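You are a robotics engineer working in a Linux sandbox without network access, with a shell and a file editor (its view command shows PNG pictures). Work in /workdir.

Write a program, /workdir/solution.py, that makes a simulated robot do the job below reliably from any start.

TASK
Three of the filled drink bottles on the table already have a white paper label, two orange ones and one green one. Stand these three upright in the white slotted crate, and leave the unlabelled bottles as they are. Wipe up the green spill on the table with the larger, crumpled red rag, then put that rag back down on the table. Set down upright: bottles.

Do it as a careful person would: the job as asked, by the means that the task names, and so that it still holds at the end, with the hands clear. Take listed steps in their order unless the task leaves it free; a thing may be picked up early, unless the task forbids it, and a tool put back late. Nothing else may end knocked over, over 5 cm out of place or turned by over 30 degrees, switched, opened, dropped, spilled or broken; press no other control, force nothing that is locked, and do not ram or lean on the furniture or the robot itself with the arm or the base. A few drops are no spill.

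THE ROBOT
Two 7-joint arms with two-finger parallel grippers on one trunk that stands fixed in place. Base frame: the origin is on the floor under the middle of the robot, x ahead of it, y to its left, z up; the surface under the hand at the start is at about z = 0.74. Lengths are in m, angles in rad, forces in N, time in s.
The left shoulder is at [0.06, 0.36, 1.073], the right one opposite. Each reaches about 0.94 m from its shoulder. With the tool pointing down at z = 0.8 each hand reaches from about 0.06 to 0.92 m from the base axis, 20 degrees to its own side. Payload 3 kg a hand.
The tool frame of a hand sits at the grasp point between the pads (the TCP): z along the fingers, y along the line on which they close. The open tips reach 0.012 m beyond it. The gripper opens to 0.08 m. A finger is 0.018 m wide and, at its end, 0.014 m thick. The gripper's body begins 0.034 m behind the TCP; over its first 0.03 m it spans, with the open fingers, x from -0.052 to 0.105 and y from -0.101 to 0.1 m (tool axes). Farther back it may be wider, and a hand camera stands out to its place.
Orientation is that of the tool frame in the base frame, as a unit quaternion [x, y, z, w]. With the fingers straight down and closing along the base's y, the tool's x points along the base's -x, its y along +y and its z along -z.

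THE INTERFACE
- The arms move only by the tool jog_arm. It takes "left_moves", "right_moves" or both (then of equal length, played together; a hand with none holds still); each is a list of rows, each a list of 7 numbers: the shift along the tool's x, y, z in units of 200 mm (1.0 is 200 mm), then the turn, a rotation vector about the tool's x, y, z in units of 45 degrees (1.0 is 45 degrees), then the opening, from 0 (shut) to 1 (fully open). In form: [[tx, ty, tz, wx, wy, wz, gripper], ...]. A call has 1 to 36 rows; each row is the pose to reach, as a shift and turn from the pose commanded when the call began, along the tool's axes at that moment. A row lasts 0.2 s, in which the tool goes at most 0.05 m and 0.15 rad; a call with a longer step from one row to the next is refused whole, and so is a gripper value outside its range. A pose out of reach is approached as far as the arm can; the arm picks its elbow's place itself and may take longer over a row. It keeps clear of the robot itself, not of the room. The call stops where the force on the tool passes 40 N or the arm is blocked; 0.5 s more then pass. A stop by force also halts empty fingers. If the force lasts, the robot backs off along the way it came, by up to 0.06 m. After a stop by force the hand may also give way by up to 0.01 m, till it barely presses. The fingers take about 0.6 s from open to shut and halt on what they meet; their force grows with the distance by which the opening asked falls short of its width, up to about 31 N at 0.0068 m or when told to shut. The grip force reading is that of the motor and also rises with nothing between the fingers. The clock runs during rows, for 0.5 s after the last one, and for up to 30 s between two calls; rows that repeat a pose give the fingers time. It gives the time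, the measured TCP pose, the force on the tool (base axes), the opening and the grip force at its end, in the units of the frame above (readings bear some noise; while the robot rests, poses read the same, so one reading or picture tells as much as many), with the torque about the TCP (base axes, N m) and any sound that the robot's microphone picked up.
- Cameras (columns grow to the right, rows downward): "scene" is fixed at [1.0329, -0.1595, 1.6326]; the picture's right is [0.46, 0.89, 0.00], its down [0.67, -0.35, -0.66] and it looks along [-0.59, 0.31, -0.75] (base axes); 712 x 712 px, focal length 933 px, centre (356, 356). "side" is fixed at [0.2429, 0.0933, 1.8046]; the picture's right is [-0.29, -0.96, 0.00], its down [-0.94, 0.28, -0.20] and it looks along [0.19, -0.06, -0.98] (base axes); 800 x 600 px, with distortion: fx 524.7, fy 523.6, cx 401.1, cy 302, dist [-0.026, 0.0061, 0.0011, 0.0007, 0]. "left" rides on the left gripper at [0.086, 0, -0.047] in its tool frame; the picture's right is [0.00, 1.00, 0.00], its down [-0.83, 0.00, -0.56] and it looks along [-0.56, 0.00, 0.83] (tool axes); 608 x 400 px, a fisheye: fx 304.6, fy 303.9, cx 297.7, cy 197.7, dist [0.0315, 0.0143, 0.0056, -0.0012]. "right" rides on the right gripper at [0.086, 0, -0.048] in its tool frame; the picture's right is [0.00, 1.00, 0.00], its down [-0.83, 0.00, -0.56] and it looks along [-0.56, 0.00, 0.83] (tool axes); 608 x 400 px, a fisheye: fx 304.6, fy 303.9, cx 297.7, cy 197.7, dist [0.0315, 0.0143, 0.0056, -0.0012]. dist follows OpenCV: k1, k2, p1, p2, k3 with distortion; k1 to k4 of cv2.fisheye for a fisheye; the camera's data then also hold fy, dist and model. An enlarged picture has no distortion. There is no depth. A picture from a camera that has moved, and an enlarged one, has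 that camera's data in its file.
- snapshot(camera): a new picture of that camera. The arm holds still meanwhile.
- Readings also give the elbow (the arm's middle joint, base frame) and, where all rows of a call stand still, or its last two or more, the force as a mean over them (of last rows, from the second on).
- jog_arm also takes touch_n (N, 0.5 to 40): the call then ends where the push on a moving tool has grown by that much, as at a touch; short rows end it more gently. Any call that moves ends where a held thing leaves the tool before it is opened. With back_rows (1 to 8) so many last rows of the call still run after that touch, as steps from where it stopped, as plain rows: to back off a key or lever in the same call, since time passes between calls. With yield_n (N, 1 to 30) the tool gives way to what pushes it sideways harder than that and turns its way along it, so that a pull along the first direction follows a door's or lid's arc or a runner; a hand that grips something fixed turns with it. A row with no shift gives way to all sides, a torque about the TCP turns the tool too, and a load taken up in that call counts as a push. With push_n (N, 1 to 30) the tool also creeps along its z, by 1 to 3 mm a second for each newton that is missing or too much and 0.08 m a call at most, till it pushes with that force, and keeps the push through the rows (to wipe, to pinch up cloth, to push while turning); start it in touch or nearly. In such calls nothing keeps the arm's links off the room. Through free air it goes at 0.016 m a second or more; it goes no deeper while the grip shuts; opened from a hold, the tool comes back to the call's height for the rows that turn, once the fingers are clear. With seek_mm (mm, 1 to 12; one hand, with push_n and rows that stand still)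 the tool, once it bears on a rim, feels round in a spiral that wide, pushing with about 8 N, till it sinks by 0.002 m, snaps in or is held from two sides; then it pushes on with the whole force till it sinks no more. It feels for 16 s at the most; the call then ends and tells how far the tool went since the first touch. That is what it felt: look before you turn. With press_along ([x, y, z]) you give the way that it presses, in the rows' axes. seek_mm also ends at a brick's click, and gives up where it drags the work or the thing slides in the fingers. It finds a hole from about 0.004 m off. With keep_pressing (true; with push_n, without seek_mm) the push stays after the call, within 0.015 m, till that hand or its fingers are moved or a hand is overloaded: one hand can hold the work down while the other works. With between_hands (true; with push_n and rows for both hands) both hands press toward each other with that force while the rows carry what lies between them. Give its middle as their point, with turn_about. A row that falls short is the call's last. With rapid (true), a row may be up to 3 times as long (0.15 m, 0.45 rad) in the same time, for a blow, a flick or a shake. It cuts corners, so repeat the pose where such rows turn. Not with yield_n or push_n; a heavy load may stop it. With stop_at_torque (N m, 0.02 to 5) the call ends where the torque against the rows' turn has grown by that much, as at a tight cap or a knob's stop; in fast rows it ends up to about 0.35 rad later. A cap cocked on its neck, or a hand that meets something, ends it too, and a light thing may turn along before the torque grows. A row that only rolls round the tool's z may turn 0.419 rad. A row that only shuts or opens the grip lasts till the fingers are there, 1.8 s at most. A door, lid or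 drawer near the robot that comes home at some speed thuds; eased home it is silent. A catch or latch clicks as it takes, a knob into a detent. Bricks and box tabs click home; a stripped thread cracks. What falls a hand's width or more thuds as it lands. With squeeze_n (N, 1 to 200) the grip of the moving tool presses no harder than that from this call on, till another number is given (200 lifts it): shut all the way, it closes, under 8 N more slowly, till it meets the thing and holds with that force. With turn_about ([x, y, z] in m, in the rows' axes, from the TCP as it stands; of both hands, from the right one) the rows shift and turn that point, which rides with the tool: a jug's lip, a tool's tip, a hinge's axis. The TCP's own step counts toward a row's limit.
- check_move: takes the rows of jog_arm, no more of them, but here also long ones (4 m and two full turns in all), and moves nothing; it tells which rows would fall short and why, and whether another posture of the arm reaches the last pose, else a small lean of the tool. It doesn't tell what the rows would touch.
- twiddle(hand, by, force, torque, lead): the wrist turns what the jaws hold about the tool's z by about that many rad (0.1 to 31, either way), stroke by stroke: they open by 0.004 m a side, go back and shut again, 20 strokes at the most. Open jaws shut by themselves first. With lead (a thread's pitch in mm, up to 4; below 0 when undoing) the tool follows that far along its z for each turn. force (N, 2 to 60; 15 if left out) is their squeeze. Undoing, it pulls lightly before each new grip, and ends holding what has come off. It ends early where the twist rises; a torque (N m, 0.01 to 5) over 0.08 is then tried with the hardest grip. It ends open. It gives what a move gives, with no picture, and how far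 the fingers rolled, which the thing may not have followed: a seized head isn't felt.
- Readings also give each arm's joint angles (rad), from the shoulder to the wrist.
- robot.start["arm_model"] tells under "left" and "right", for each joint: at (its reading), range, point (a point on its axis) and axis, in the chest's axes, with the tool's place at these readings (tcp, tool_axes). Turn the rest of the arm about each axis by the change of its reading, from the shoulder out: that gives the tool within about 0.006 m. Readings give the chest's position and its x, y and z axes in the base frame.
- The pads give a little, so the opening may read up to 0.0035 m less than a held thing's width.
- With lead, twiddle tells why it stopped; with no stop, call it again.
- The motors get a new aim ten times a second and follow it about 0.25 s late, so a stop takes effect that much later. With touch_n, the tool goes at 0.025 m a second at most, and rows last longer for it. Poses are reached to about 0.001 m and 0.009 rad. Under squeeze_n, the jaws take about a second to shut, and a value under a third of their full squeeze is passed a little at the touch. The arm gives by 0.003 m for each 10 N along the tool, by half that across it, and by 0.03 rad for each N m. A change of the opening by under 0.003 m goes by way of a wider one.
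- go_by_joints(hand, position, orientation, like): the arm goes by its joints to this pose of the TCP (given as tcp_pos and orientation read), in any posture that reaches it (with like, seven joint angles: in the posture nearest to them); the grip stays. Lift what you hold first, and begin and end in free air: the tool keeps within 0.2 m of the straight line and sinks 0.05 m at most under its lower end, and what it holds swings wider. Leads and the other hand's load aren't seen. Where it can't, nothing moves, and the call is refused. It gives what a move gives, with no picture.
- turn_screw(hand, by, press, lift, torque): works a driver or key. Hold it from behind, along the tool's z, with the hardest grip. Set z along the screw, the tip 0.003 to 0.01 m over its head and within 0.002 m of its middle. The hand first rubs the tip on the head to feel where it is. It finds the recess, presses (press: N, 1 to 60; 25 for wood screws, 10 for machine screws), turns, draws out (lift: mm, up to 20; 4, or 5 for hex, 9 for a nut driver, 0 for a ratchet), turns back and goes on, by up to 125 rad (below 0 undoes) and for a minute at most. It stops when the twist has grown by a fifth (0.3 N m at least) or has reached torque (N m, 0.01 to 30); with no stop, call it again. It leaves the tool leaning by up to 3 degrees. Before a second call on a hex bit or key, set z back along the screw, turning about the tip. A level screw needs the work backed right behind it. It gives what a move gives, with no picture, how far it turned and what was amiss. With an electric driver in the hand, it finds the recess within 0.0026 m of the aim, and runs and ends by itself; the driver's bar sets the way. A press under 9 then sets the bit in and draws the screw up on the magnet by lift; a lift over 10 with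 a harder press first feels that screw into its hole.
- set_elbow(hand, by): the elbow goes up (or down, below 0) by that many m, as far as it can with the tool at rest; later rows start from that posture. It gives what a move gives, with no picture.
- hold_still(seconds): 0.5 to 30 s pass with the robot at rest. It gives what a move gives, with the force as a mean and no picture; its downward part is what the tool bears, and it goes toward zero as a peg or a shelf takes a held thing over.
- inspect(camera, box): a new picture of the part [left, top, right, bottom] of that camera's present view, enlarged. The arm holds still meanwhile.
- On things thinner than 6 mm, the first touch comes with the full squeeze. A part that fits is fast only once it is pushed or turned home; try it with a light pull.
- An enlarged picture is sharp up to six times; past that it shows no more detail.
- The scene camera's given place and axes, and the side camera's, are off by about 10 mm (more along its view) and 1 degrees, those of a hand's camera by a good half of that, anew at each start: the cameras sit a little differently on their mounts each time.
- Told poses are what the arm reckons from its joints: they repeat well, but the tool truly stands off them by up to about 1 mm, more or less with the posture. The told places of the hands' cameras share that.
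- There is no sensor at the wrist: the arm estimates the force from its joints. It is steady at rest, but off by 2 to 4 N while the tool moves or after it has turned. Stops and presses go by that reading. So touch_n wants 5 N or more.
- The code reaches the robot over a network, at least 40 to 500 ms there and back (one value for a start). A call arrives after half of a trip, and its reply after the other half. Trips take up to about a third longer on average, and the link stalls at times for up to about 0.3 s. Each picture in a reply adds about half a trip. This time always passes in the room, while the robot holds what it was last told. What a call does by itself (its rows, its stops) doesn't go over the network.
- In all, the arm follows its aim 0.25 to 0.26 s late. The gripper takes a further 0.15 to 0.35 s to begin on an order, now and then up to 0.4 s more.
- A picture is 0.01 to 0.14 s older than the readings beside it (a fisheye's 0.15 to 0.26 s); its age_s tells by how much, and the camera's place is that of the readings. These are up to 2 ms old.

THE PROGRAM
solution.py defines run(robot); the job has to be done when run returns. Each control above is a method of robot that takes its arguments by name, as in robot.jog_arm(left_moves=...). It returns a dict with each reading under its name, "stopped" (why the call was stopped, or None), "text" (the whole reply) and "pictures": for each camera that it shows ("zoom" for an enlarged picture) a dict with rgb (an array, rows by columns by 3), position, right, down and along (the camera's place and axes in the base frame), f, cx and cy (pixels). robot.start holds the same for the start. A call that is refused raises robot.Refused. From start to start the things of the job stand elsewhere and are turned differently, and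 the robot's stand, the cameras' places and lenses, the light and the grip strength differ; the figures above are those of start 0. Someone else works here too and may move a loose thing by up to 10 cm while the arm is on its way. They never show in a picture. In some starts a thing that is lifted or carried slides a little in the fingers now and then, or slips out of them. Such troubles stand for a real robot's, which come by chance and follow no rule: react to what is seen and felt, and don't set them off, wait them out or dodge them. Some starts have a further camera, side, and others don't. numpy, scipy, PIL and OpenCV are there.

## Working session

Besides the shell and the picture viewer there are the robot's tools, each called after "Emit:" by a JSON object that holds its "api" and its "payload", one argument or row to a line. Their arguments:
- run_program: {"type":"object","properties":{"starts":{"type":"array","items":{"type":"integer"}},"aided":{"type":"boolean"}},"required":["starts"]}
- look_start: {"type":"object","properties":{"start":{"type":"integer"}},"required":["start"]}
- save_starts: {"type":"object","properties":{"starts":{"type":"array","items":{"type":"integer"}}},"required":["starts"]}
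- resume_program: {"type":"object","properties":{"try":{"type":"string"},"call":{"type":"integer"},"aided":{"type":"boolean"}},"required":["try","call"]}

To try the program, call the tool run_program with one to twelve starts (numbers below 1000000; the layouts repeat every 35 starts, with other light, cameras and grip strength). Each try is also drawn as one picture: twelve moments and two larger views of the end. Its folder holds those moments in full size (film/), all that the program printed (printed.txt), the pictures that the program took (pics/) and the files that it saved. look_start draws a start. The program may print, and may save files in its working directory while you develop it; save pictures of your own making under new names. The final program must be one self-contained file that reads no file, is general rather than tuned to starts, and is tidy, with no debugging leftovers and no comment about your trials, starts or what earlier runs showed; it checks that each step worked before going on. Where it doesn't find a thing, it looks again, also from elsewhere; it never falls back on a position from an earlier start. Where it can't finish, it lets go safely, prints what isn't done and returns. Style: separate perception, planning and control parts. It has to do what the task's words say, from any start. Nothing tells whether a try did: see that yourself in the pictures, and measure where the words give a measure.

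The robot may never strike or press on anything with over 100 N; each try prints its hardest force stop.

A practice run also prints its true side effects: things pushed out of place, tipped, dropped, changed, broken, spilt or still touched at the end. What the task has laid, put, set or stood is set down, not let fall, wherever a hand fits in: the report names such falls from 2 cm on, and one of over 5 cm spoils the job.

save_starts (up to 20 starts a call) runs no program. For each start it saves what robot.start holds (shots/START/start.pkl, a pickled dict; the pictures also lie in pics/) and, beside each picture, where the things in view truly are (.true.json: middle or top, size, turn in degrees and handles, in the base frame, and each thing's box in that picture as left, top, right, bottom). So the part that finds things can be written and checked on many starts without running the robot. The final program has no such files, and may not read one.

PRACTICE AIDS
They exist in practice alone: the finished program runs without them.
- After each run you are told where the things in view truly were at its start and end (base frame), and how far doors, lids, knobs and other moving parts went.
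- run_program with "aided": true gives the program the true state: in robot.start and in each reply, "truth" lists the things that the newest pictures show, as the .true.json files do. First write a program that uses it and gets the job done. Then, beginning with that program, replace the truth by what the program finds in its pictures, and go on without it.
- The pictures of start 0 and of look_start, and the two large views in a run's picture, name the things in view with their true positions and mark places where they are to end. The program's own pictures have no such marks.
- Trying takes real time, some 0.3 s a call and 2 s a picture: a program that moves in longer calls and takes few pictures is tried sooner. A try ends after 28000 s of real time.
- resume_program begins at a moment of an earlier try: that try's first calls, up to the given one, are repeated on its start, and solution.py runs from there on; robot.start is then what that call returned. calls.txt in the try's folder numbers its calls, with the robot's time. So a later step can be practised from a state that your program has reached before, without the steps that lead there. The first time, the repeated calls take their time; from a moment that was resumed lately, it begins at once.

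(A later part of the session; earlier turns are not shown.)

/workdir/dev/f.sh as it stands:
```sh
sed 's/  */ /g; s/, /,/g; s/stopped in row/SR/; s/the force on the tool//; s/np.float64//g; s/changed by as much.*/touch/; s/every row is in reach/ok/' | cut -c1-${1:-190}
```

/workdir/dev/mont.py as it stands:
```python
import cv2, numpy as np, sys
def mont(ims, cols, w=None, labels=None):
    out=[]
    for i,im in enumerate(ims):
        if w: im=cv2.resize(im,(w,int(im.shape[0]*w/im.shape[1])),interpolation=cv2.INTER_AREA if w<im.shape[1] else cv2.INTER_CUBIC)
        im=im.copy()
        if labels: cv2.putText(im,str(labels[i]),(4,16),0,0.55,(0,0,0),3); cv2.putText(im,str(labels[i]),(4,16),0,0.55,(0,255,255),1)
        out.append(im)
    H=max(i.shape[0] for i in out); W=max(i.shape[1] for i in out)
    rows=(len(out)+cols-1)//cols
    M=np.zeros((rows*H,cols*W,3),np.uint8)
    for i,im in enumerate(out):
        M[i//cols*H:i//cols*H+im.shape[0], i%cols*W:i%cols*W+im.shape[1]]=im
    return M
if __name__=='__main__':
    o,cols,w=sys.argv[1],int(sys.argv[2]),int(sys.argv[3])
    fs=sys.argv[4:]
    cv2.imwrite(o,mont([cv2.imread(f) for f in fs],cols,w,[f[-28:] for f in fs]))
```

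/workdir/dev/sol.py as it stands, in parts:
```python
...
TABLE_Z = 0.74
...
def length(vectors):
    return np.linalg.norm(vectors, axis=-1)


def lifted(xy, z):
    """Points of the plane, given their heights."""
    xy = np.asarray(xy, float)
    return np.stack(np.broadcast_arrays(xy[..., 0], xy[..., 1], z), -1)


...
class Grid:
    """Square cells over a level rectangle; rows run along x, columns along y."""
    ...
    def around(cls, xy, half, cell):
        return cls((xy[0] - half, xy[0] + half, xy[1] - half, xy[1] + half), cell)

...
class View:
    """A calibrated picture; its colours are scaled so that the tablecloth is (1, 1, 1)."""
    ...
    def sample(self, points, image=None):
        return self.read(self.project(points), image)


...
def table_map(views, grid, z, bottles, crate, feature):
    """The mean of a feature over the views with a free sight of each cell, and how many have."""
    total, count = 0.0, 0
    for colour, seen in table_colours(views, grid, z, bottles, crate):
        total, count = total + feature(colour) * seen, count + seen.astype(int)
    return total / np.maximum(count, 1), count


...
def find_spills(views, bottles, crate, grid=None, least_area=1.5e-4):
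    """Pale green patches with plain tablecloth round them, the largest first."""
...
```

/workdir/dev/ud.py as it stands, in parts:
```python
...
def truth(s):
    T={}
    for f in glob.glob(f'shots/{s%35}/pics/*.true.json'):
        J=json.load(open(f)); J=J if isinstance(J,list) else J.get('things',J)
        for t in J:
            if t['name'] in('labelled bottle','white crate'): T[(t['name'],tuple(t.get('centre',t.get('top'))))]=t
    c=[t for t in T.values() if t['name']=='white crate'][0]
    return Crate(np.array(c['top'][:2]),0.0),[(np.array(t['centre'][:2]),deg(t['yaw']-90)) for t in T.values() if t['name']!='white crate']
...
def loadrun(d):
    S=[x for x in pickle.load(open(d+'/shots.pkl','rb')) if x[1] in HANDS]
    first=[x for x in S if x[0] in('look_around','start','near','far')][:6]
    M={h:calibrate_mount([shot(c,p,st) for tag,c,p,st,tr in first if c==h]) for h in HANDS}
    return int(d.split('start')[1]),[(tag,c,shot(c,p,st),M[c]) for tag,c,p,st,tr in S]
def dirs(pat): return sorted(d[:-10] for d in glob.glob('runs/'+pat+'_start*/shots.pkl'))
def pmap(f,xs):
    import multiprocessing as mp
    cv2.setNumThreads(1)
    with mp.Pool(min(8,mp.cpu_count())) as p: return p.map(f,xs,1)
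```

```bash
cd /workdir && cp dev/sol.py dev/sol_v2_good.py && cat > dev/sp.py <<'EOF'
from ud import *
def one(d):
    s,L=loadrun(d); C,B=truth(s); xy=C.xy+[0.347-0.766,-0.16-0.222]; g=Grid.around(xy,0.08,0.0012); ims=[]
    A=[l for l in L if l[0]=='look_around']; K=[l for l in L if l[0]=='look_closely'] or A
    for part in (A[:6],K[:1],K[-1:],A[-6:]):
        l=min(part,key=lambda l:length(l[2].tcp[:2]-xy)); v=View(l[2],l[3])
        ims.append(np.clip(v.sample(lifted(g.xy,TABLE_Z))[0]*190,0,255).astype(np.uint8)[...,::-1])
    return s,np.vstack(ims)
if __name__=='__main__':
    R=pmap(one,dirs(sys.argv[1])); cv2.imwrite('out/m1.png',mont([r[1] for r in R],12,None,[r[0] for r in R]))
EOF
python3 dev/sp.py 010; sed -n '/pick_up_rag/,$p' runs/010_start163/printed.txt | grep -v "check\|look_around" | head -42 | sh dev/f.sh 130
```

```text
# 66 snap 22 pick_up_rag right
# 67 t 107.3 right 6 [0.585,-0.0383,0.779] y108 p-0 F [0.6,-1.4,-4.2] op 0.08 0.1 
# 68 t 110.9 right 14 {'touch_n': 6.0} [0.5858,-0.0383,0.7547] y108 p0 F [0.2,0.5,4.0] op 0.08 0.1 SR 14 (right hand):  touch
# 69 t 116.5 right 1 [0.5853,-0.038,0.7546] y108 p0 F [1.2,1.1,5.9] op 0.004 6.3 
# 70 t 118.5 right 7 [0.5855,-0.0383,0.9093] y108 p0 F [-1.2,0.0,1.1] op 0.004 6.4 
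# 71 snap 23 expect_rag right
# 73 t 121.7 right 11 [0.4611,-0.1689,0.9099] y106 p-0 F [0.4,0.2,2.9] op 0.004 6.5 
# 74 snap 24 expect_rag right
# 75 t 123.7 right 6 [0.4612,-0.1688,0.7835] y106 p-0 F [-0.8,-0.7,2.8] op 0.004 6.4 
# 76 t 126.9 right 13 {'touch_n': 6.0} [0.4611,-0.1691,0.7579] y106 p0 F [1.3,1.0,1.0] op 0.004 6.3 
# 77 t 131.9 right 22 [0.4458,-0.1148,0.7576] y106 p0 F [0.8,0.0,-1.2] op 0.004 6.1 
# 78 t 134.1 right 8 [0.3451,-0.1428,0.7588] y106 p-0 F [2.1,1.4,-1.0] op 0.004 6.0 
# 79 t 136.1 right 6 [0.3457,-0.1433,0.9094] y106 p-0 F [0.9,2.1,-0.7] op 0.004 6.2 
# 80 snap 25 expect_rag right
# 81 t 140.6 right 18 [0.4214,-0.4189,1.1501] y-0 p0 F [0.3,2.7,2.9] op 0.004 6.0 
# 83 t 143.3 left 10 [0.4604,0.0408,1.0275] y-0 p20 F [-1.2,-1.7,-0.4] op 0.08 0.0 
# 84 snap 26 look_closely left
# 85 t 146.3 left 11 [0.4207,0.4221,1.1488] y0 p0 F [0.1,-1.8,0.5] op 0.08 0.1 
# 87 t 151.0 right 19 [0.4271,-0.1089,0.9095] y111 p0 F [1.4,0.2,-2.7] op 0.004 6.1 
# 88 snap 27 expect_rag right
# 89 t 152.9 right 6 [0.4266,-0.1088,0.7821] y111 p-0 F [0.8,1.8,0.6] op 0.004 6.4 
# 90 t 156.2 right 13 {'touch_n': 6.0} [0.427,-0.1084,0.759] y111 p0 F [0.0,-2.4,0.6] op 0.004 6.1 
# 91 t 160.2 right 17 [0.3678,-0.1219,0.7589] y111 p0 F [-0.7,-1.1,-1.6] op 0.004 5.7 
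# 92 t 162.1 right 6 [0.368,-0.1212,0.9101] y111 p-0 F [-0.1,-1.5,-2.2] op 0.004 5.8 
# 93 snap 28 expect_rag right
# 94 t 166.8 right 19 [0.4209,-0.4188,1.151] y0 p0 F [-0.5,0.1,2.0] op 0.004 6.5 
# 96 t 170.4 left 11 [0.4614,0.0433,1.027] y-0 p20 F [0.5,-1.8,0.4] op 0.08 0.1 
# 97 snap 29 look_closely left
# 98 t 173.6 left 10 [0.4196,0.4207,1.1489] y0 p0 F [-0.2,-0.3,-0.9] op 0.08 0.0 
# 100 t 177.7 right 17 [0.5025,-0.0101,0.9091] y98 p0 F [1.0,-0.5,-0.9] op 0.004 5.5 
# 101 snap 30 expect_rag right
# 102 t 179.7 right 6 [0.501,-0.0096,0.7827] y99 p0 F [-1.1,-0.5,-1.4] op 0.004 5.7 
# 103 t 182.9 right 13 {'touch_n': 6.0} [0.5014,-0.01,0.7587] y99 p0 F [-0.5,0.5,2.8] op 0.004 6.1 
# 104 t 184.3 right 1 [0.5014,-0.01,0.7588] y99 p0 F [-0.3,0.1,2.5] op 0.08 0.0 
# 105 t 186.9 right 10 [0.5013,-0.0106,0.9968] y99 p0 F [1.8,0.8,-0.9] op 0.08 0.0 
# 106 t 190.7 right 16 [0.3801,-0.2201,1.2194] y-0 p22 F [-0.6,1.3,3.9] op 0.08 0.2 
# 107 t 192.7 left 6 [0.3793,0.22,1.2198] y-0 p22 F [-1.0,-1.5,1.8] op 0.08 0.1 
# 107 t 192.7 right 6 [0.3799,-0.22,1.2204] y-0 p22 F [0.5,1.2,4.5] op 0.08 0.1 
# 110 t 195.3 left 5 [0.549,0.2587,1.1793] y0 p20 F [0.4,0.1,-0.5] op 0.08 0.1 
# 110 t 195.3 right 5 [0.5486,-0.2586,1.1791] y0 p20 F [-0.1,-0.3,3.9] op 0.08 0.1 
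# 113 t 198.0 left 5 [0.6996,0.1795,1.2201] y-0 p7 F [0.6,-0.7,0.3] op 0.08 0.1 
# 113 t 198.0 right 5 [0.6999,-0.1798,1.22] y0 p7 F [-1.9,1.1,3.5] op 0.08 0.1 
```

View /workdir/out/m1.png

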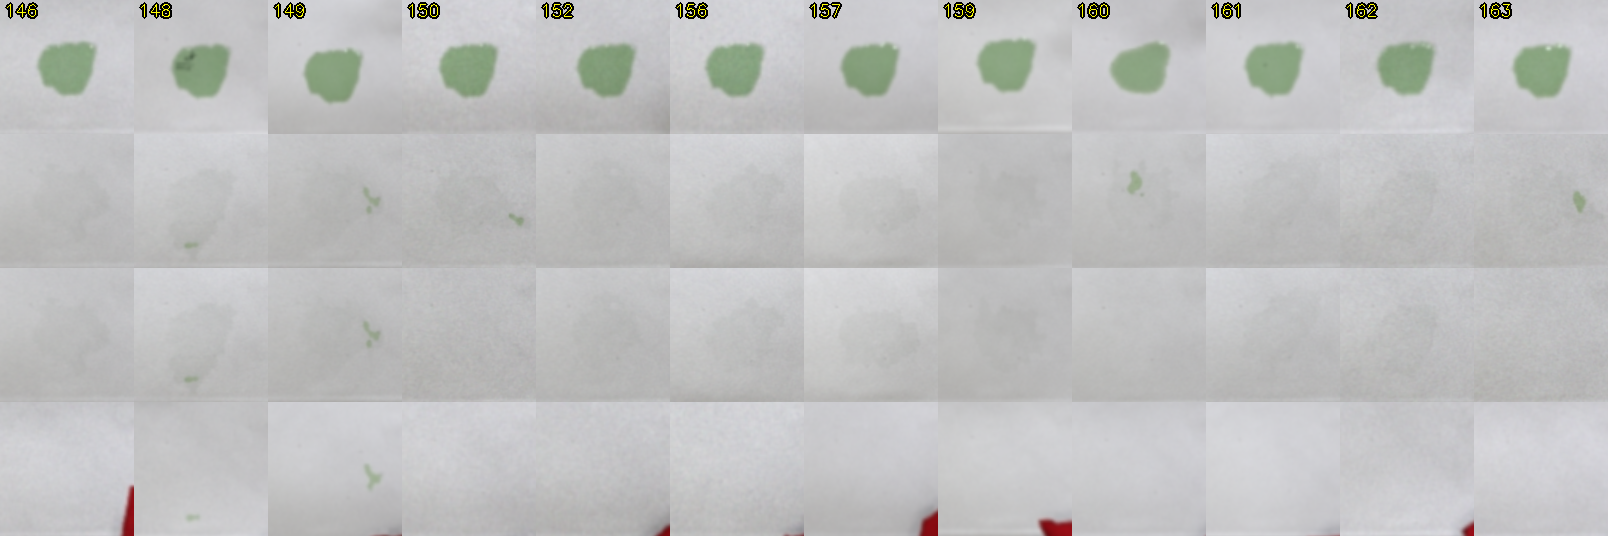

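```bash
cd /workdir && cat > dev/t_st.py <<'EOF'
from ud import *
def one(d):
    s,L=loadrun(d); C,B=truth(s); xy=C.xy+[0.347-0.766,-0.16-0.222]; g=Grid.around(xy,0.13,0.002); o=[]
    A=[l for l in L if l[0]=='look_around']; K=[l for l in L if l[0]=='look_closely']
    for part in [[k] for k in K]+[A[-6:]]:
        V=[View(l[2],l[3]) for l in part]
        (gr,deep,cloth),n=table_map(V,g,TABLE_Z,[],C,stain_features)
        near=length(g.xy-xy)<.06
        o.append('%.3f/%.3f c%.2f a%.2f %s'%(gr[near].max(),gr[~near].max(),cloth[near].mean(),(gr[near]>.03).sum()*.04,[round(float(p.area)*1e4,1) for p in find_spills(V,[],C,g,0.3e-4)]))
    return '%d %s'%(s,' | '.join(o))
if __name__=='__main__': print('\n'.join(pmap(one,dirs(sys.argv[1]))))
EOF
python3 dev/t_st.py '0[01][078]'
```

```text
70 0.001/0.002 c0.97 a0.00 []
75 0.001/0.002 c1.00 a0.00 []
77 0.001/0.002 c1.00 a0.00 []
81 0.001/0.003 c0.99 a0.00 []
106 0.001/0.001 c1.00 a0.00 []
107 0.000/0.002 c1.00 a0.00 []
108 0.000/0.001 c1.00 a0.00 []
109 0.000/0.001 c0.98 a0.00 []
115 0.175/0.002 c0.71 a41.84 [35.1]
118 0.001/0.002 c1.00 a0.00 []
120 0.001/0.004 c1.00 a0.00 []
121 0.188/0.002 c0.71 a40.32 [34.8]
131 0.001/0.001 c0.98 a0.00 []
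134 0.002/0.001 c1.00 a0.00 []
135 0.002/0.003 c1.00 a0.00 []
138 0.000/0.001 c1.00 a0.00 []
146 0.007/0.004 c1.00 a0.00 [] | 0.001/0.001 c1.00 a0.00 []
148 0.059/0.023 c1.00 a1.12 [] | 0.027/0.024 c1.00 a0.00 []
149 0.070/0.005 c1.00 a2.88 [] | 0.059/0.002 c0.99 a2.76 []
150 0.068/0.086 c1.00 a0.72 [0.4] | 0.009/0.009 c1.00 a0.00 [] | 0.004/0.004 c1.00 a0.00 []
152 0.008/0.008 c1.00 a0.00 [] | 0.002/0.004 c1.00 a0.00 []
156 0.007/0.007 c1.00 a0.00 [] | 0.002/0.003 c1.00 a0.00 []
157 0.007/0.004 c1.00 a0.00 [] | 0.001/0.002 c1.00 a0.00 []
159 0.004/0.002 c1.00 a0.00 [] | 0.001/0.002 c1.00 a0.00 []
160 0.101/0.005 c0.98 a3.96 [2.0] | 0.005/0.005 c1.00 a0.00 [] | 0.000/0.001 c1.00 a0.00 []
161 0.004/0.004 c1.00 a0.00 [] | 0.000/0.000 c1.00 a0.00 []
162 0.009/0.009 c1.00 a0.00 [] | 0.000/0.002 c1.00 a0.00 []
163 0.108/0.008 c0.98 a3.52 [1.7] | 0.010/0.009 c1.00 a0.00 [] | 0.002/0.003 c1.00 a0.00 []
```

```bash
cd /workdir && cat > dev/sp2.py <<'EOF'
from ud import *
ims=[];lb=[]
for d in sys.argv[1:]:
    s,L=loadrun('runs/'+d); C,B=truth(s); xy=C.xy+[0.347-0.766,-0.16-0.222]; g=Grid.around(xy,0.16,0.001)
    for l in [l for l in L if l[0]=='look_closely']:
        c=cv2.GaussianBlur(View(l[2],l[3]).sample(lifted(g.xy,TABLE_Z))[0],(0,0),1); m=c.mean(-1,keepdims=True)
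        ims.append(np.clip((m+3*(c-m))*190,0,255).astype(np.uint8)[...,::-1]); lb.append(s)
cv2.imwrite('out/m1.png',mont(ims,5,None,lb))
EOF
python3 dev/sp2.py 010_start148 010_start149 010_start150 010_start162
```

```text
(no output)
```

View /workdir/out/m1.png

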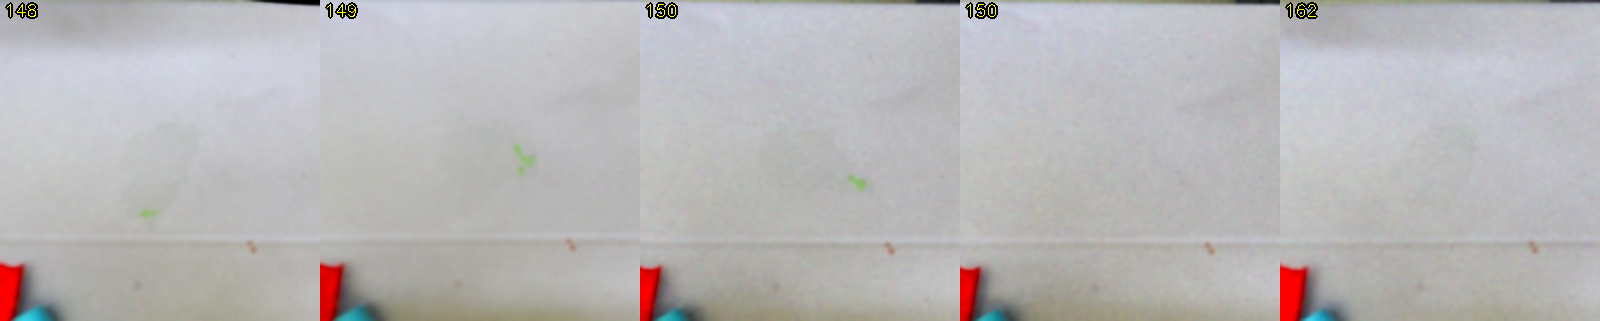

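```bash
cd /workdir && cat > dev/slips.py <<'EOF'
from ud import *
import re
for d in dirs(sys.argv[1]):
    s=int(d.split('start')[1]); C,B=truth(s); o=[]; prev={}
    for line in open(d+'/printed.txt'):
        m=re.match(r'# \d+ t [\d.]+ (\w+) (\d+) .*?\[([-\d., ]+)\] y.* op ([\d.]+) ([\d.]+)',line)
        if not m: continue
        h,n,p,op,f=m[1],int(m[2]),np.array(eval(m[3])),float(m[4]),float(m[5]); pv=prev.get(h,.08)
        if pv>.04 and .02<op<.04: o.append('g%.0f'%(1e3*min(length(b[0]-p[:2]) for b in B))); z0=p[2]; F=f
        if .02<pv<.04 and op>.04: o.append('z%.1f'%(1e3*(p[2]-z0)))
        if op<.02 and pv>.04: o.append('rag%.1f/%.0f'%(op*1e3,f))
        if op<.002: o.append('EMPTY')
        prev[h]=op
    print(s,'F%.0f'%F,' '.join(o[:14]))
EOF
python3 dev/slips.py '0[01][078]'
```

```text
70 F31 g1 z5.2 g1 z5.1 g1 z5.3 rag4.1/9
75 F22 g1 z5.4 g0 z5.4 g0 z5.1 rag3.2/7
77 F29 g0 z5.4 g2 z5.2 g1 z5.1 rag4.0/8
81 F44 g1 z5.5 g2 z5.5 g1 z5.4 rag3.2/12
106 F45 g0 z5.2 g1 z5.2 g0 z5.0 rag3.2/12
107 F42 g2 z4.9 g1 z5.3 g1 z4.6 rag3.3/11
108 F21 g2 z5.5 g1 z5.3 g1 z5.0 rag4.1/3 z113.9 rag4.4/21
109 F38 g0 z5.1 g1 z5.2 g1 z3.9 rag2.5/12
115 F33 g1 z5.3 g1 z5.4
118 F29 g0 z5.4 g1 z5.5 g1 z6.4 rag3.9/29
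120 F34 g0 z5.4 g1 z5.3 g1 z5.3 rag3.4/9
121 F23 g2 z5.3 g1 z5.1 g1 z0.1 g0 z0.2 g1 z0.3 g1 z0.4 g1 z0.6
131 F27 g1 z5.4 g1 z5.4 g1 z5.5 rag4.0/9 z113.5 rag3.6/26 z113.7 rag3.2/27 z114.4 rag3.2/27 z114.0
134 F31 g1 z4.7 g1 z5.0 g2 z-0.1 g0 z5.7 rag3.9/12
135 F38 g1 z5.4 g0 z5.6 g1 z5.3 rag3.8/10
138 F22 g0 z5.2 g1 z5.3 g1 z5.5 rag3.7/6 z114.0 rag3.3/22
146 F36 g2 z5.1 g3 z5.2 g1 z5.2 rag3.3/7
148 F36 g1 z4.8 g0 z5.4 g0 z5.4 rag3.4/12
149 F36 g1 z5.2 g1 z5.3 g1 z5.1 rag3.6/10
150 F36 g1 z5.2 g1 z5.2 g1 z4.9 rag3.8/36
152 F35 g1 z5.3 g1 z5.1 g0 z5.5 rag3.8/9
156 F27 g1 z5.7 g1 z5.3 g1 z4.9 rag3.3/7
157 F36 g1 z4.8 g0 z5.3 g1 z5.1 rag3.5/13
159 F19 g0 z5.1 g1 z5.2 g0 z5.3 rag3.5/4
160 F30 g1 z5.5 g0 z5.2 g1 z5.5 rag3.8/10
161 F38 g1 z5.3 g2 z5.1 g1 z5.3 rag3.5/16
162 F24 g1 z5.4 g1 z5.3 g1 z5.5 rag3.0/10
163 F23 g2 z5.5 g1 z5.1 g1 z4.7 rag4.0/6
```

```bash
cd /workdir && wc -l parts/*.py && cat parts/a_head.py parts/b_view.py
```

```text
   79 parts/a_head.py
  221 parts/b_view.py
  188 parts/c_things.py
  213 parts/d_more.py
  252 parts/f_plan.py
  413 parts/g_control.py
 1366 total
"""Stand the labelled bottles in the crate, wipe up the spill with the large rag, put the rag back.

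The file has three parts. PERCEPTION turns pictures of the two hand cameras into places,
PLANNING turns places into tool poses, and CONTROL moves the arms and checks every step.

A tool pose is (x, y, z, yaw, pitch). The fingers always close along a level line. At yaw 0 and
pitch 0 they point straight down with the camera on the robot's side; a positive pitch raises
the camera's side. Yaw is not wrapped, so it also says which way round the wrist turns.
"""
import itertools
from dataclasses import dataclass, field

import cv2
import numpy as np
from scipy import ndimage
from scipy.optimize import least_squares
from scipy.spatial.distance import cdist
from scipy.spatial.transform import Rotation

deg = np.radians

# The things of the job (m).
TABLE_Z = 0.74
BOTTLE_HEIGHT, BOTTLE_RADIUS, SHOULDER_HEIGHT = 0.157, 0.0245, 0.125
CAP_HEIGHT, CAP_RADIUS = 0.018, 0.0165
LABEL_BAND, DRINK_BAND = (0.046, 0.066), (0.084, 0.100)
LABELLED = {"orange": 2, "green": 1}
CRATE_RIM = np.array([0.2305, 0.1615])
CRATE_FLOOR = np.array([0.201, 0.132])
CRATE_HEIGHT, CRATE_FLOOR_HEIGHT, RIM_WIDTH, RIM_CORNER = 0.145, 0.005, 0.013, 0.035
WORK_AREA = (0.12, 1.20, -0.70, 0.62)

# The robot (m).
HANDS = ("left", "right")
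SIDE = {"left": 1.0, "right": -1.0}
FULL_OPENING, TIP_LENGTH = 0.08, 0.012
SHOULDER = {hand: np.array([0.06, 0.36 * SIDE[hand], 1.073]) for hand in HANDS}
WRIST_BEHIND_TCP, WRIST_OFFSET = 0.207, 0.088
CAMERA_PLACE = np.array([0.086, 0.0, -0.0475])
CAMERA_AXES = np.array([[0.0, 1.0, 0.0], [-0.827, 0.0, -0.562], [-0.562, 0.0, 0.827]])
OPEN_PADS = np.array([[0.0007, -0.0452, 0.0026], [0.0007, 0.0452, 0.0026]])


def pose(xy, z, yaw=0.0, pitch=0.0):
    return np.array([xy[0], xy[1], z, yaw, pitch], float)


def at_height(tool, z):
    return pose(tool, z, tool[3], tool[4])


def tool_axes(tool):
    """The tool's x, y and z axes as the columns of a matrix."""
    cy, sy, cp, sp = np.cos(tool[3]), np.sin(tool[3]), np.cos(tool[4]), np.sin(tool[4])
    return np.array([[-cy * cp, -sy, -cy * sp], [-sy * cp, cy, -sy * sp], [sp, 0.0, -cp]])


def heading(angle):
    return np.stack([np.cos(angle), np.sin(angle)], -1)


def bearing(vector):
    return np.arctan2(vector[1], vector[0])


def wrap(angle):
    return (angle + np.pi) % (2 * np.pi) - np.pi


def length(vectors):
    return np.linalg.norm(vectors, axis=-1)


def lifted(xy, z):
    """Points of the plane, given their heights."""
    xy = np.asarray(xy, float)
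    return np.stack(np.broadcast_arrays(xy[..., 0], xy[..., 1], z), -1)


# ======================================================================================
# PERCEPTION
# ======================================================================================

class Grid:
    """Square cells over a level rectangle; rows run along x, columns along y."""

    def __init__(self, area, cell):
        self.cell = cell
        self.origin = np.array([area[0], area[2]])
        self.xy = np.stack(np.meshgrid(np.arange(area[0], area[1], cell),
                                       np.arange(area[2], area[3], cell), indexing="ij"), -1)

    @classmethod
    def around(cls, xy, half, cell):
        return cls((xy[0] - half, xy[0] + half, xy[1] - half, xy[1] + half), cell)

    def disc(self, radius):
        steps = np.arange(-int(radius / self.cell), int(radius / self.cell) + 1) * self.cell
        return (np.hypot(steps[:, None], steps) <= radius).astype(np.uint8)

    def read(self, values, xy):
        """The values at these places; zero outside the grid."""
        index = np.moveaxis((np.atleast_2d(xy) - self.origin) / self.cell, -1, 0)
        return ndimage.map_coordinates(values, index, order=1, output=np.float32)

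    def blobs(self, mask, least_area):
        """The connected parts of a mask, largest first."""
        count, names, stats, _ = cv2.connectedComponentsWithStats(mask.astype(np.uint8))
        areas = stats[:, cv2.CC_STAT_AREA] * self.cell ** 2
        return [names == i for i in sorted(range(1, count), key=lambda i: -areas[i])
                if areas[i] >= least_area]


def to_pixels(picture, points):
    """Pixels of points that are given in the camera's own axes."""
    x, y, z = np.moveaxis(points, -1, 0)
    radius = np.hypot(x, y) + 1e-9
    angle = np.minimum(np.arctan2(radius, z), 1.5)
    k = picture.get("dist")
    if picture.get("model") == "fisheye":
        a2 = angle * angle
        spread = angle * (1 + a2 * (k[0] + a2 * (k[1] + a2 * (k[2] + a2 * k[3]))))
    else:
        spread = np.tan(angle)
        if k is not None:
            s2 = np.minimum(spread * spread, 4.0)
            spread = spread * (1 + s2 * (k[0] + s2 * k[1]))
    column = picture["cx"] + picture["f"] * x * spread / radius
    row = picture["cy"] + picture.get("fy", picture["f"]) * y * spread / radius
    return np.stack([column, row], -1) - 0.5


def fits_cap(opening):
    """Whether shut fingers that stand this far apart have a cap between them."""
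    return abs(opening - 2 * CAP_RADIUS) < 0.005


@dataclass
class Shot:
    """A hand camera's picture with the hand's readings at that moment."""
    picture: dict
    tcp: np.ndarray
    tool_axes: np.ndarray
    opening: float

    @property
    def camera_axes(self):
        return np.array([self.picture[name] for name in ("right", "down", "along")], float)


def calibrate_mount(shots):
    """How a camera truly sits on its hand (turn, place of the TCP), from where it sees the pads.

    The open pads are the only thing that stays dark in every picture.
    """
    shot = shots[0]
    told_tcp = shot.camera_axes @ (shot.tcp - shot.picture["position"])
    pads = OPEN_PADS @ (shot.camera_axes @ shot.tool_axes).T
    light = cv2.blur(np.max([s.picture["rgb"] for s in shots], 0).max(-1), (3, 3))
    dark = cv2.morphologyEx((light < 0.6 * np.median(light)).astype(np.uint8),
                            cv2.MORPH_OPEN, np.ones((7, 7), np.uint8))
    _, _, stats, middles = cv2.connectedComponentsWithStats(dark)
    middles = middles[1:][stats[1:, cv2.CC_STAT_AREA] > (0.12 * shot.picture["f"]) ** 2]
    expected = to_pixels(shot.picture, pads + told_tcp)
    misses = length(middles[None] - expected[:, None])
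    if len(middles) < 2 or misses.min(1).max() > 0.25 * shot.picture["f"]:
        return np.eye(3), told_tcp
    seen = middles[misses.argmin(1)]

    def mount(change):
        return Rotation.from_rotvec(change[:3] * 0.006).as_matrix(), told_tcp + change[3:] * 0.004

    def residuals(change):
        turn, tcp = mount(change)
        miss = to_pixels(shot.picture, (pads + tcp) @ turn.T) - seen
        return np.concatenate([miss.ravel() / 0.5, change])

    return mount(least_squares(residuals, np.zeros(6)).x)


class View:
    """A calibrated picture; its colours are scaled so that the tablecloth is (1, 1, 1)."""

    def __init__(self, shot, mount):
        turn, tcp = mount
        self.picture = shot.picture
        self.position = shot.tcp - tcp @ shot.camera_axes
        self.axes = turn @ shot.camera_axes
        self.clear = self._unhidden(shot)
        self.colour = self._balanced(cv2.GaussianBlur(shot.picture["rgb"].astype(np.float32),
                                                      (0, 0), 0.6))

    def _unhidden(self, shot):
        """1 where the picture shows the room; 0 on the hand, a bottle in it and the border."""
        mask = np.zeros(shot.picture["rgb"].shape[:2], np.float32)
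        mask[2:-2, 2:-2] = 1.0
        inner = shot.opening / 2 - 0.002
        parts = [((-0.03, 0.02), (y, y + 0.02), (-0.045, -0.034))
                 for y in np.arange(-0.11, 0.1, 0.02)]
        for sign in (-1, 1):
            parts.append(((-0.011, 0.011), (sign * inner, sign * (inner + 0.019)), (-0.012, 0.014)))
            parts.append(((-0.012, 0.012), (sign * inner, sign * (inner + 0.031)), (-0.04, -0.008)))
        solids = [np.array(list(itertools.product(*part))) @ shot.tool_axes.T for part in parts]
        if fits_cap(shot.opening):
            ring = 1.2 * BOTTLE_RADIUS * heading(deg(np.arange(0, 360, 30)))
            solids.append(np.concatenate([lifted(ring, z) for z in (CAP_HEIGHT, -BOTTLE_HEIGHT)]))
        for solid in solids:
            corners = solid + shot.tcp
            cv2.fillConvexPoly(mask, cv2.convexHull(self.project(corners).astype(np.int32)), 0.0)
        return mask

    def _balanced(self, rgb):
        cloth, seen = self.sample(lifted(Grid((0.3, 1.0, -0.5, 0.4), 0.008).xy, TABLE_Z), rgb)
        cloth = cloth[seen] if seen.sum() > 200 else rgb[::8, ::8].reshape(-1, 3)
        pale = cloth[(cloth.min(1) > 0.68 * cloth.max(1)) & (cloth.min(1) > 50)]
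        return rgb / np.maximum(np.median(pale if len(pale) > 50 else cloth, 0), 1.0)

    def project(self, points):
        return to_pixels(self.picture, (points - self.position) @ self.axes.T)

    def read(self, pixels, image=None):
        """The colours at a two-dimensional array of pixels, and which of them show the room."""
        pixels = pixels.astype(np.float32)
        values = cv2.remap(self.colour if image is None else image, pixels, None, cv2.INTER_LINEAR)
        return values, cv2.remap(self.clear, pixels, None, cv2.INTER_LINEAR) > 0.99

    def sample(self, points, image=None):
        return self.read(self.project(points), image)


def ramp(value, low, high):
    return np.clip((value - low) / (high - low), 0.0, 1.0)


def channels(colour):
    """Red, green, blue, the largest of them and the smallest."""
    red, green, blue = np.moveaxis(colour, -1, 0)
    return (red, green, blue, np.maximum(np.maximum(red, green), blue),
            np.minimum(np.minimum(red, green), blue))


def blackness(colour):
    *_, most, least = channels(colour)
    return ramp(most + 1.5 * (most - least), 0.75, 0.45)


def is_orange(colour):
    red, green, blue, _, _ = channels(colour)
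    return (red > 0.35) & (blue < 0.68 * red) & (green > 0.33 * red) & (green < 0.86 * red)


def is_green(colour):
    red, green, blue, _, _ = channels(colour)
    return (green > 0.15) & (red < 0.8 * green) & (blue < 0.72 * green)


def is_red(colour):
    red, green, blue, _, _ = channels(colour)
    return (red > 0.1) & (green < 0.3 * red + 0.03) & (blue < 0.38 * red + 0.03)


def is_pale(colour):
    *_, most, least = channels(colour)
    return (least > 0.4) & (least > 0.76 * most)


def fit_cap(view, xy, floor=TABLE_Z):
    """The place of a standing bottle near xy, from its cap's outline; None if none fits."""
    rings = np.concatenate([lifted(CAP_RADIUS * heading(deg(np.arange(0, 360, 6))), z)
                            for z in floor + BOTTLE_HEIGHT - np.array([0.001, CAP_HEIGHT])])
    normals = heading(deg(np.arange(0, 360, 9)))

    def outline(place):
        pixels = view.project(rings + lifted(place, 0.0))
        return pixels[(pixels @ normals.T).argmax(0)]

    xy = np.array(xy, float)
    for search in (0.6, 0.35, 0.25):
        points = outline(xy)
        radius = length(points - points.mean(0)).min()
        steps = np.linspace(-1, 1, 41) * max(search * radius, 4.0)
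        colours, seen = view.read(points[:, None] + steps[:, None] * normals[:, None])
        black = blackness(colours)
        fall = -ndimage.gaussian_filter1d(black, 2.0, axis=1, order=1, mode="nearest")
        usable = seen.all(1) & (black[:, :8].mean(1) > 0.5) & (black.min(1) < 0.4)
        if usable.sum() < 12:
            return None
        edges = points + steps[fall.argmax(1), None] * normals

        def residuals(guess):
            return (((edges - outline(guess[:2] / 1000)) * normals).sum(1) - guess[2])[usable]

        fit = least_squares(lambda guess: np.append(residuals(guess), guess[2]),
                            [*(1000 * xy), 0.0], loss="soft_l1", f_scale=0.7, max_nfev=15)
        xy = fit.x[:2] / 1000
    on_outline = np.abs(residuals(fit.x)) < max(1.2, 0.06 * radius)
    right_size = abs(fit.x[2]) < 1.5 + 0.08 * radius
    return xy if on_outline.sum() >= 18 and right_size else None
```

```bash
cd /workdir && cat parts/c_things.py
```

```text
SECTORS = deg(np.arange(0, 360, 5))
LABEL_SECTORS, SECTORS_TO_TELL = 17, 4


@dataclass(eq=False)
class Bottle:
    """A standing bottle, the most sectors of paper seen on it and the sectors seen bare."""
    xy: np.ndarray
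    colour: str
    floor: float = TABLE_Z
    paper: int = 0
    bare: np.ndarray = field(default_factory=lambda: np.zeros(len(SECTORS), bool))

    @property
    def labelled(self):
        return self.paper >= SECTORS_TO_TELL

    @property
    def in_crate(self):
        return self.floor > TABLE_Z

    def room_for_label(self):
        """The sectors on which a label could be centred without having been seen."""
        return ~ndimage.maximum_filter1d(self.bare, LABEL_SECTORS - 2, mode="wrap")


@dataclass
class Crate:
    xy: np.ndarray
    yaw: float

    @property
    def axes(self):
        return heading(self.yaw + deg([0, 90]))

    def moved_from(self, other):
        return length(self.xy - other.xy) + CRATE_RIM[0] * abs(self.yaw - other.yaw) > 0.025

    def outside(self, xy, height=CRATE_HEIGHT):
        """How far places lie outside the sloping wall at this height; below zero inside."""
        shrink = (CRATE_RIM - CRATE_FLOOR)[0] * 0.5 * (1 - np.clip(height / CRATE_HEIGHT, 0, 1))
        over = np.abs((xy - self.xy) @ self.axes.T) - CRATE_RIM + RIM_CORNER
        return length(np.maximum(over, 0)) + np.minimum(over.max(-1), 0) - RIM_CORNER + shrink

    def sides(self, half_size):
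        """Points along the straight sides of a rectangle round the middle, and their normals."""
        points, normals = [], []
        for axis, sign in itertools.product((0, 1), (-1, 1)):
            along = np.linspace(-1, 1, 50)[:, None] * (half_size[1 - axis] - RIM_CORNER)
            points.append(sign * half_size[axis] * self.axes[axis] + along * self.axes[1 - axis])
            normals.append(np.full(50, self.yaw + axis * np.pi / 2))
        return self.xy + np.concatenate(points), np.concatenate(normals)


def fuse(views, grid, z, feature):
    """The mean of a feature over the views that see each cell, and how many do."""
    total, count = 0.0, 0.0
    for view in views:
        colour, seen = view.sample(lifted(grid.xy, z))
        seen = cv2.erode(seen.astype(np.float32), np.ones((5, 5), np.uint8))
        total, count = total + feature(colour) * seen, count + seen
    return (total / np.maximum(count, 1.0)).astype(np.float32), count


def crate_features(colour):
    """Edge direction (two maps, by the doubled angle), edge strength and paleness."""
    light = np.log(colour.mean(-1) + 0.1)
    slope = cv2.Scharr(light, -1, 0, 1) / 32 + 1j * cv2.Scharr(light, -1, 1, 0) / 32
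    strength = np.abs(slope) / (np.abs(slope) + 0.015)
    direction = strength * np.exp(2j * np.angle(slope))
    return np.array([direction.real, direction.imag, strength, is_pale(colour)])


def find_crate(views, near=None):
    """The crate, by its rim: a smooth pale band between two edges, with slots just inside.

    Given where it last stood, that place is kept unless another fits clearly better.
    """
    grid = Grid(WORK_AREA, 0.003) if near is None else Grid.around(near.xy, 0.42, 0.003)
    maps, count = fuse(views, grid, TABLE_Z + CRATE_HEIGHT - 0.004, crate_features)
    cosine, sine, strength, pale = maps
    known = (count > 0).astype(np.float32)
    maps = [cv2.GaussianBlur(m, (0, 0), 0.7)
            for m in (cosine, sine, known * (pale - 0.6 - strength), known * (strength - 0.3))]

    def template(crate):
        """For each map, the points that count and their weights."""
        outer, normals = crate.sides(CRATE_RIM)
        edges = np.concatenate([outer, crate.sides(CRATE_RIM - RIM_WIDTH)[0]])
        doubled, share = np.tile(2 * normals, 2), 1.0 / len(outer)
        return [(edges, share * np.cos(doubled)), (edges, share * np.sin(doubled)),
                (crate.sides(CRATE_RIM - RIM_WIDTH / 2)[0], share),
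                (crate.sides(CRATE_RIM - 2 * RIM_WIDTH)[0], share)]

    def score(crate):
        return sum((grid.read(m, points) * weights).sum()
                   for m, (points, weights) in zip(maps, template(crate)))

    def best_at(yaw):
        half, scores = int(length(CRATE_RIM) / grid.cell), 0.0
        for m, (points, weights) in zip(maps, template(Crate(np.zeros(2), yaw))):
            kernel = np.zeros((2 * half + 1, 2 * half + 1), np.float32)
            np.add.at(kernel, tuple(np.rint(points / grid.cell).astype(int).T + half), weights)
            scores = scores + cv2.filter2D(m, -1, kernel, borderType=cv2.BORDER_CONSTANT)
        return Crate(grid.xy.reshape(-1, 2)[scores.argmax()], yaw)

    yaws = deg(np.arange(-90, 90, 2)) if near is None else near.yaw + deg(np.arange(-20, 21, 2))
    crate = max(map(best_at, yaws), key=score)
    for step in (1.0, 1.0, 0.5, 0.5, 0.25):
        crate = max((Crate(crate.xy + 0.002 * step * np.array([dx, dy]),
                           crate.yaw + deg(0.6) * step * turn)
                     for dx, dy, turn in itertools.product((0, -1, 1), repeat=3)), key=score)
    if near is None:
        return crate if score(crate) > 0.7 else None
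    return crate if score(crate) > score(near) + (0.25 if crate.moved_from(near) else 0.04) else near


def hidden(camera, points, bottles, crate):
    """Which of the points (n by 3) have a bottle or the crate's wall before them."""
    rise = camera[2] - points[:, 2]
    slant = (camera[:2] - points[:, :2]) / rise[:, None]
    blocked = np.zeros(len(points), bool)
    if bottles:
        apart = np.array([b.xy for b in bottles])[:, None] - points[:, :2]
        closest = (apart * slant).sum(-1) / ((slant * slant).sum(-1) + 1e-9)
        for top, radius in ((SHOULDER_HEIGHT, BOTTLE_RADIUS), (BOTTLE_HEIGHT, CAP_RADIUS)):
            climb = np.clip(closest, 0.0, TABLE_Z + top + 0.005 - points[:, 2])
            blocked |= (length(apart - climb[..., None] * slant) < radius + 0.003).any(0)
    if crate is not None:
        at_rim = points[:, :2] + (TABLE_Z + CRATE_HEIGHT - points[:, 2:]) * slant
        inside = crate.outside(points[:, :2]) < 0
        nearest = np.min([crate.outside(points[:, :2] + share * (at_rim - points[:, :2]))
                          for share in (0.5, 0.75, 1.0)], 0)
        blocked |= np.where(inside, crate.outside(at_rim) > -RIM_WIDTH - 0.008, nearest < 0.01)
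    return blocked


def drink_colour(views, xy, others, crate):
    """The colour of the drink under a cap, or None where there is none."""
    body = lifted(xy, TABLE_Z + np.linspace(0.05, 0.12, 8))
    body = np.concatenate([body + lifted(0.02 * heading(a), 0.0) for a in deg([0, 90, 180, 270])])
    orange = green = total = 0.0
    for view in views:
        colour, seen = view.sample(body[None])
        weight = seen * np.where(hidden(view.position, body, others, crate), 0.1, 1.0)
        weight = weight * (1 - 0.8 * blackness(colour))
        orange += (weight * is_orange(colour)).sum()
        green += (weight * is_green(colour)).sum()
        total += weight.sum()
    if orange + green <= 0.3 * total:
        return None
    return "orange" if orange > green else "green"


def confirm(views, bottle, bottles):
    """Whether a bottle is real: it stands in a crowd, or two views agree on its cap's outline."""
    if sum(length(b.xy - bottle.xy) < 0.07 for b in bottles) > 2:
        return True
    fits = []
    for view in sorted(views, key=lambda view: length(view.position[:2] - bottle.xy)):
        xy = fit_cap(view, bottle.xy, bottle.floor)
        if xy is not None and length(xy - bottle.xy) < 0.015:
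            fits.append(xy)
        if len(fits) == 2:
            bottle.xy = np.mean(fits, 0)
            return True
    return False


def find_bottles(views, crate):
    """Standing bottles: black discs at the caps' height in all views, with a drink below."""
    grid = Grid(WORK_AREA, 0.003)
    black, _ = fuse(views, grid, TABLE_Z + BOTTLE_HEIGHT - CAP_HEIGHT / 3, blackness)
    inner, outer = (cv2.filter2D(black, -1, disc / disc.sum())
                    for disc in (grid.disc(0.8 * CAP_RADIUS), grid.disc(1.7 * CAP_RADIUS)))
    score = np.where(inner > 0.7, inner - outer, 0.0)
    places = []
    while score.max() > 0.2:
        xy = grid.xy.reshape(-1, 2)[score.argmax()]
        score[length(grid.xy - xy) < 1.6 * BOTTLE_RADIUS] = 0.0
        in_crate = crate is not None and crate.outside(xy) < 0
        places.append(Bottle(xy, None, TABLE_Z + in_crate * CRATE_FLOOR_HEIGHT))
    for bottle in places:
        bottle.colour = drink_colour(views, bottle.xy, [b for b in places if b is not bottle], crate)
    bottles = [bottle for bottle in places if bottle.colour]
    return [bottle for bottle in bottles if confirm(views, bottle, bottles)]
```

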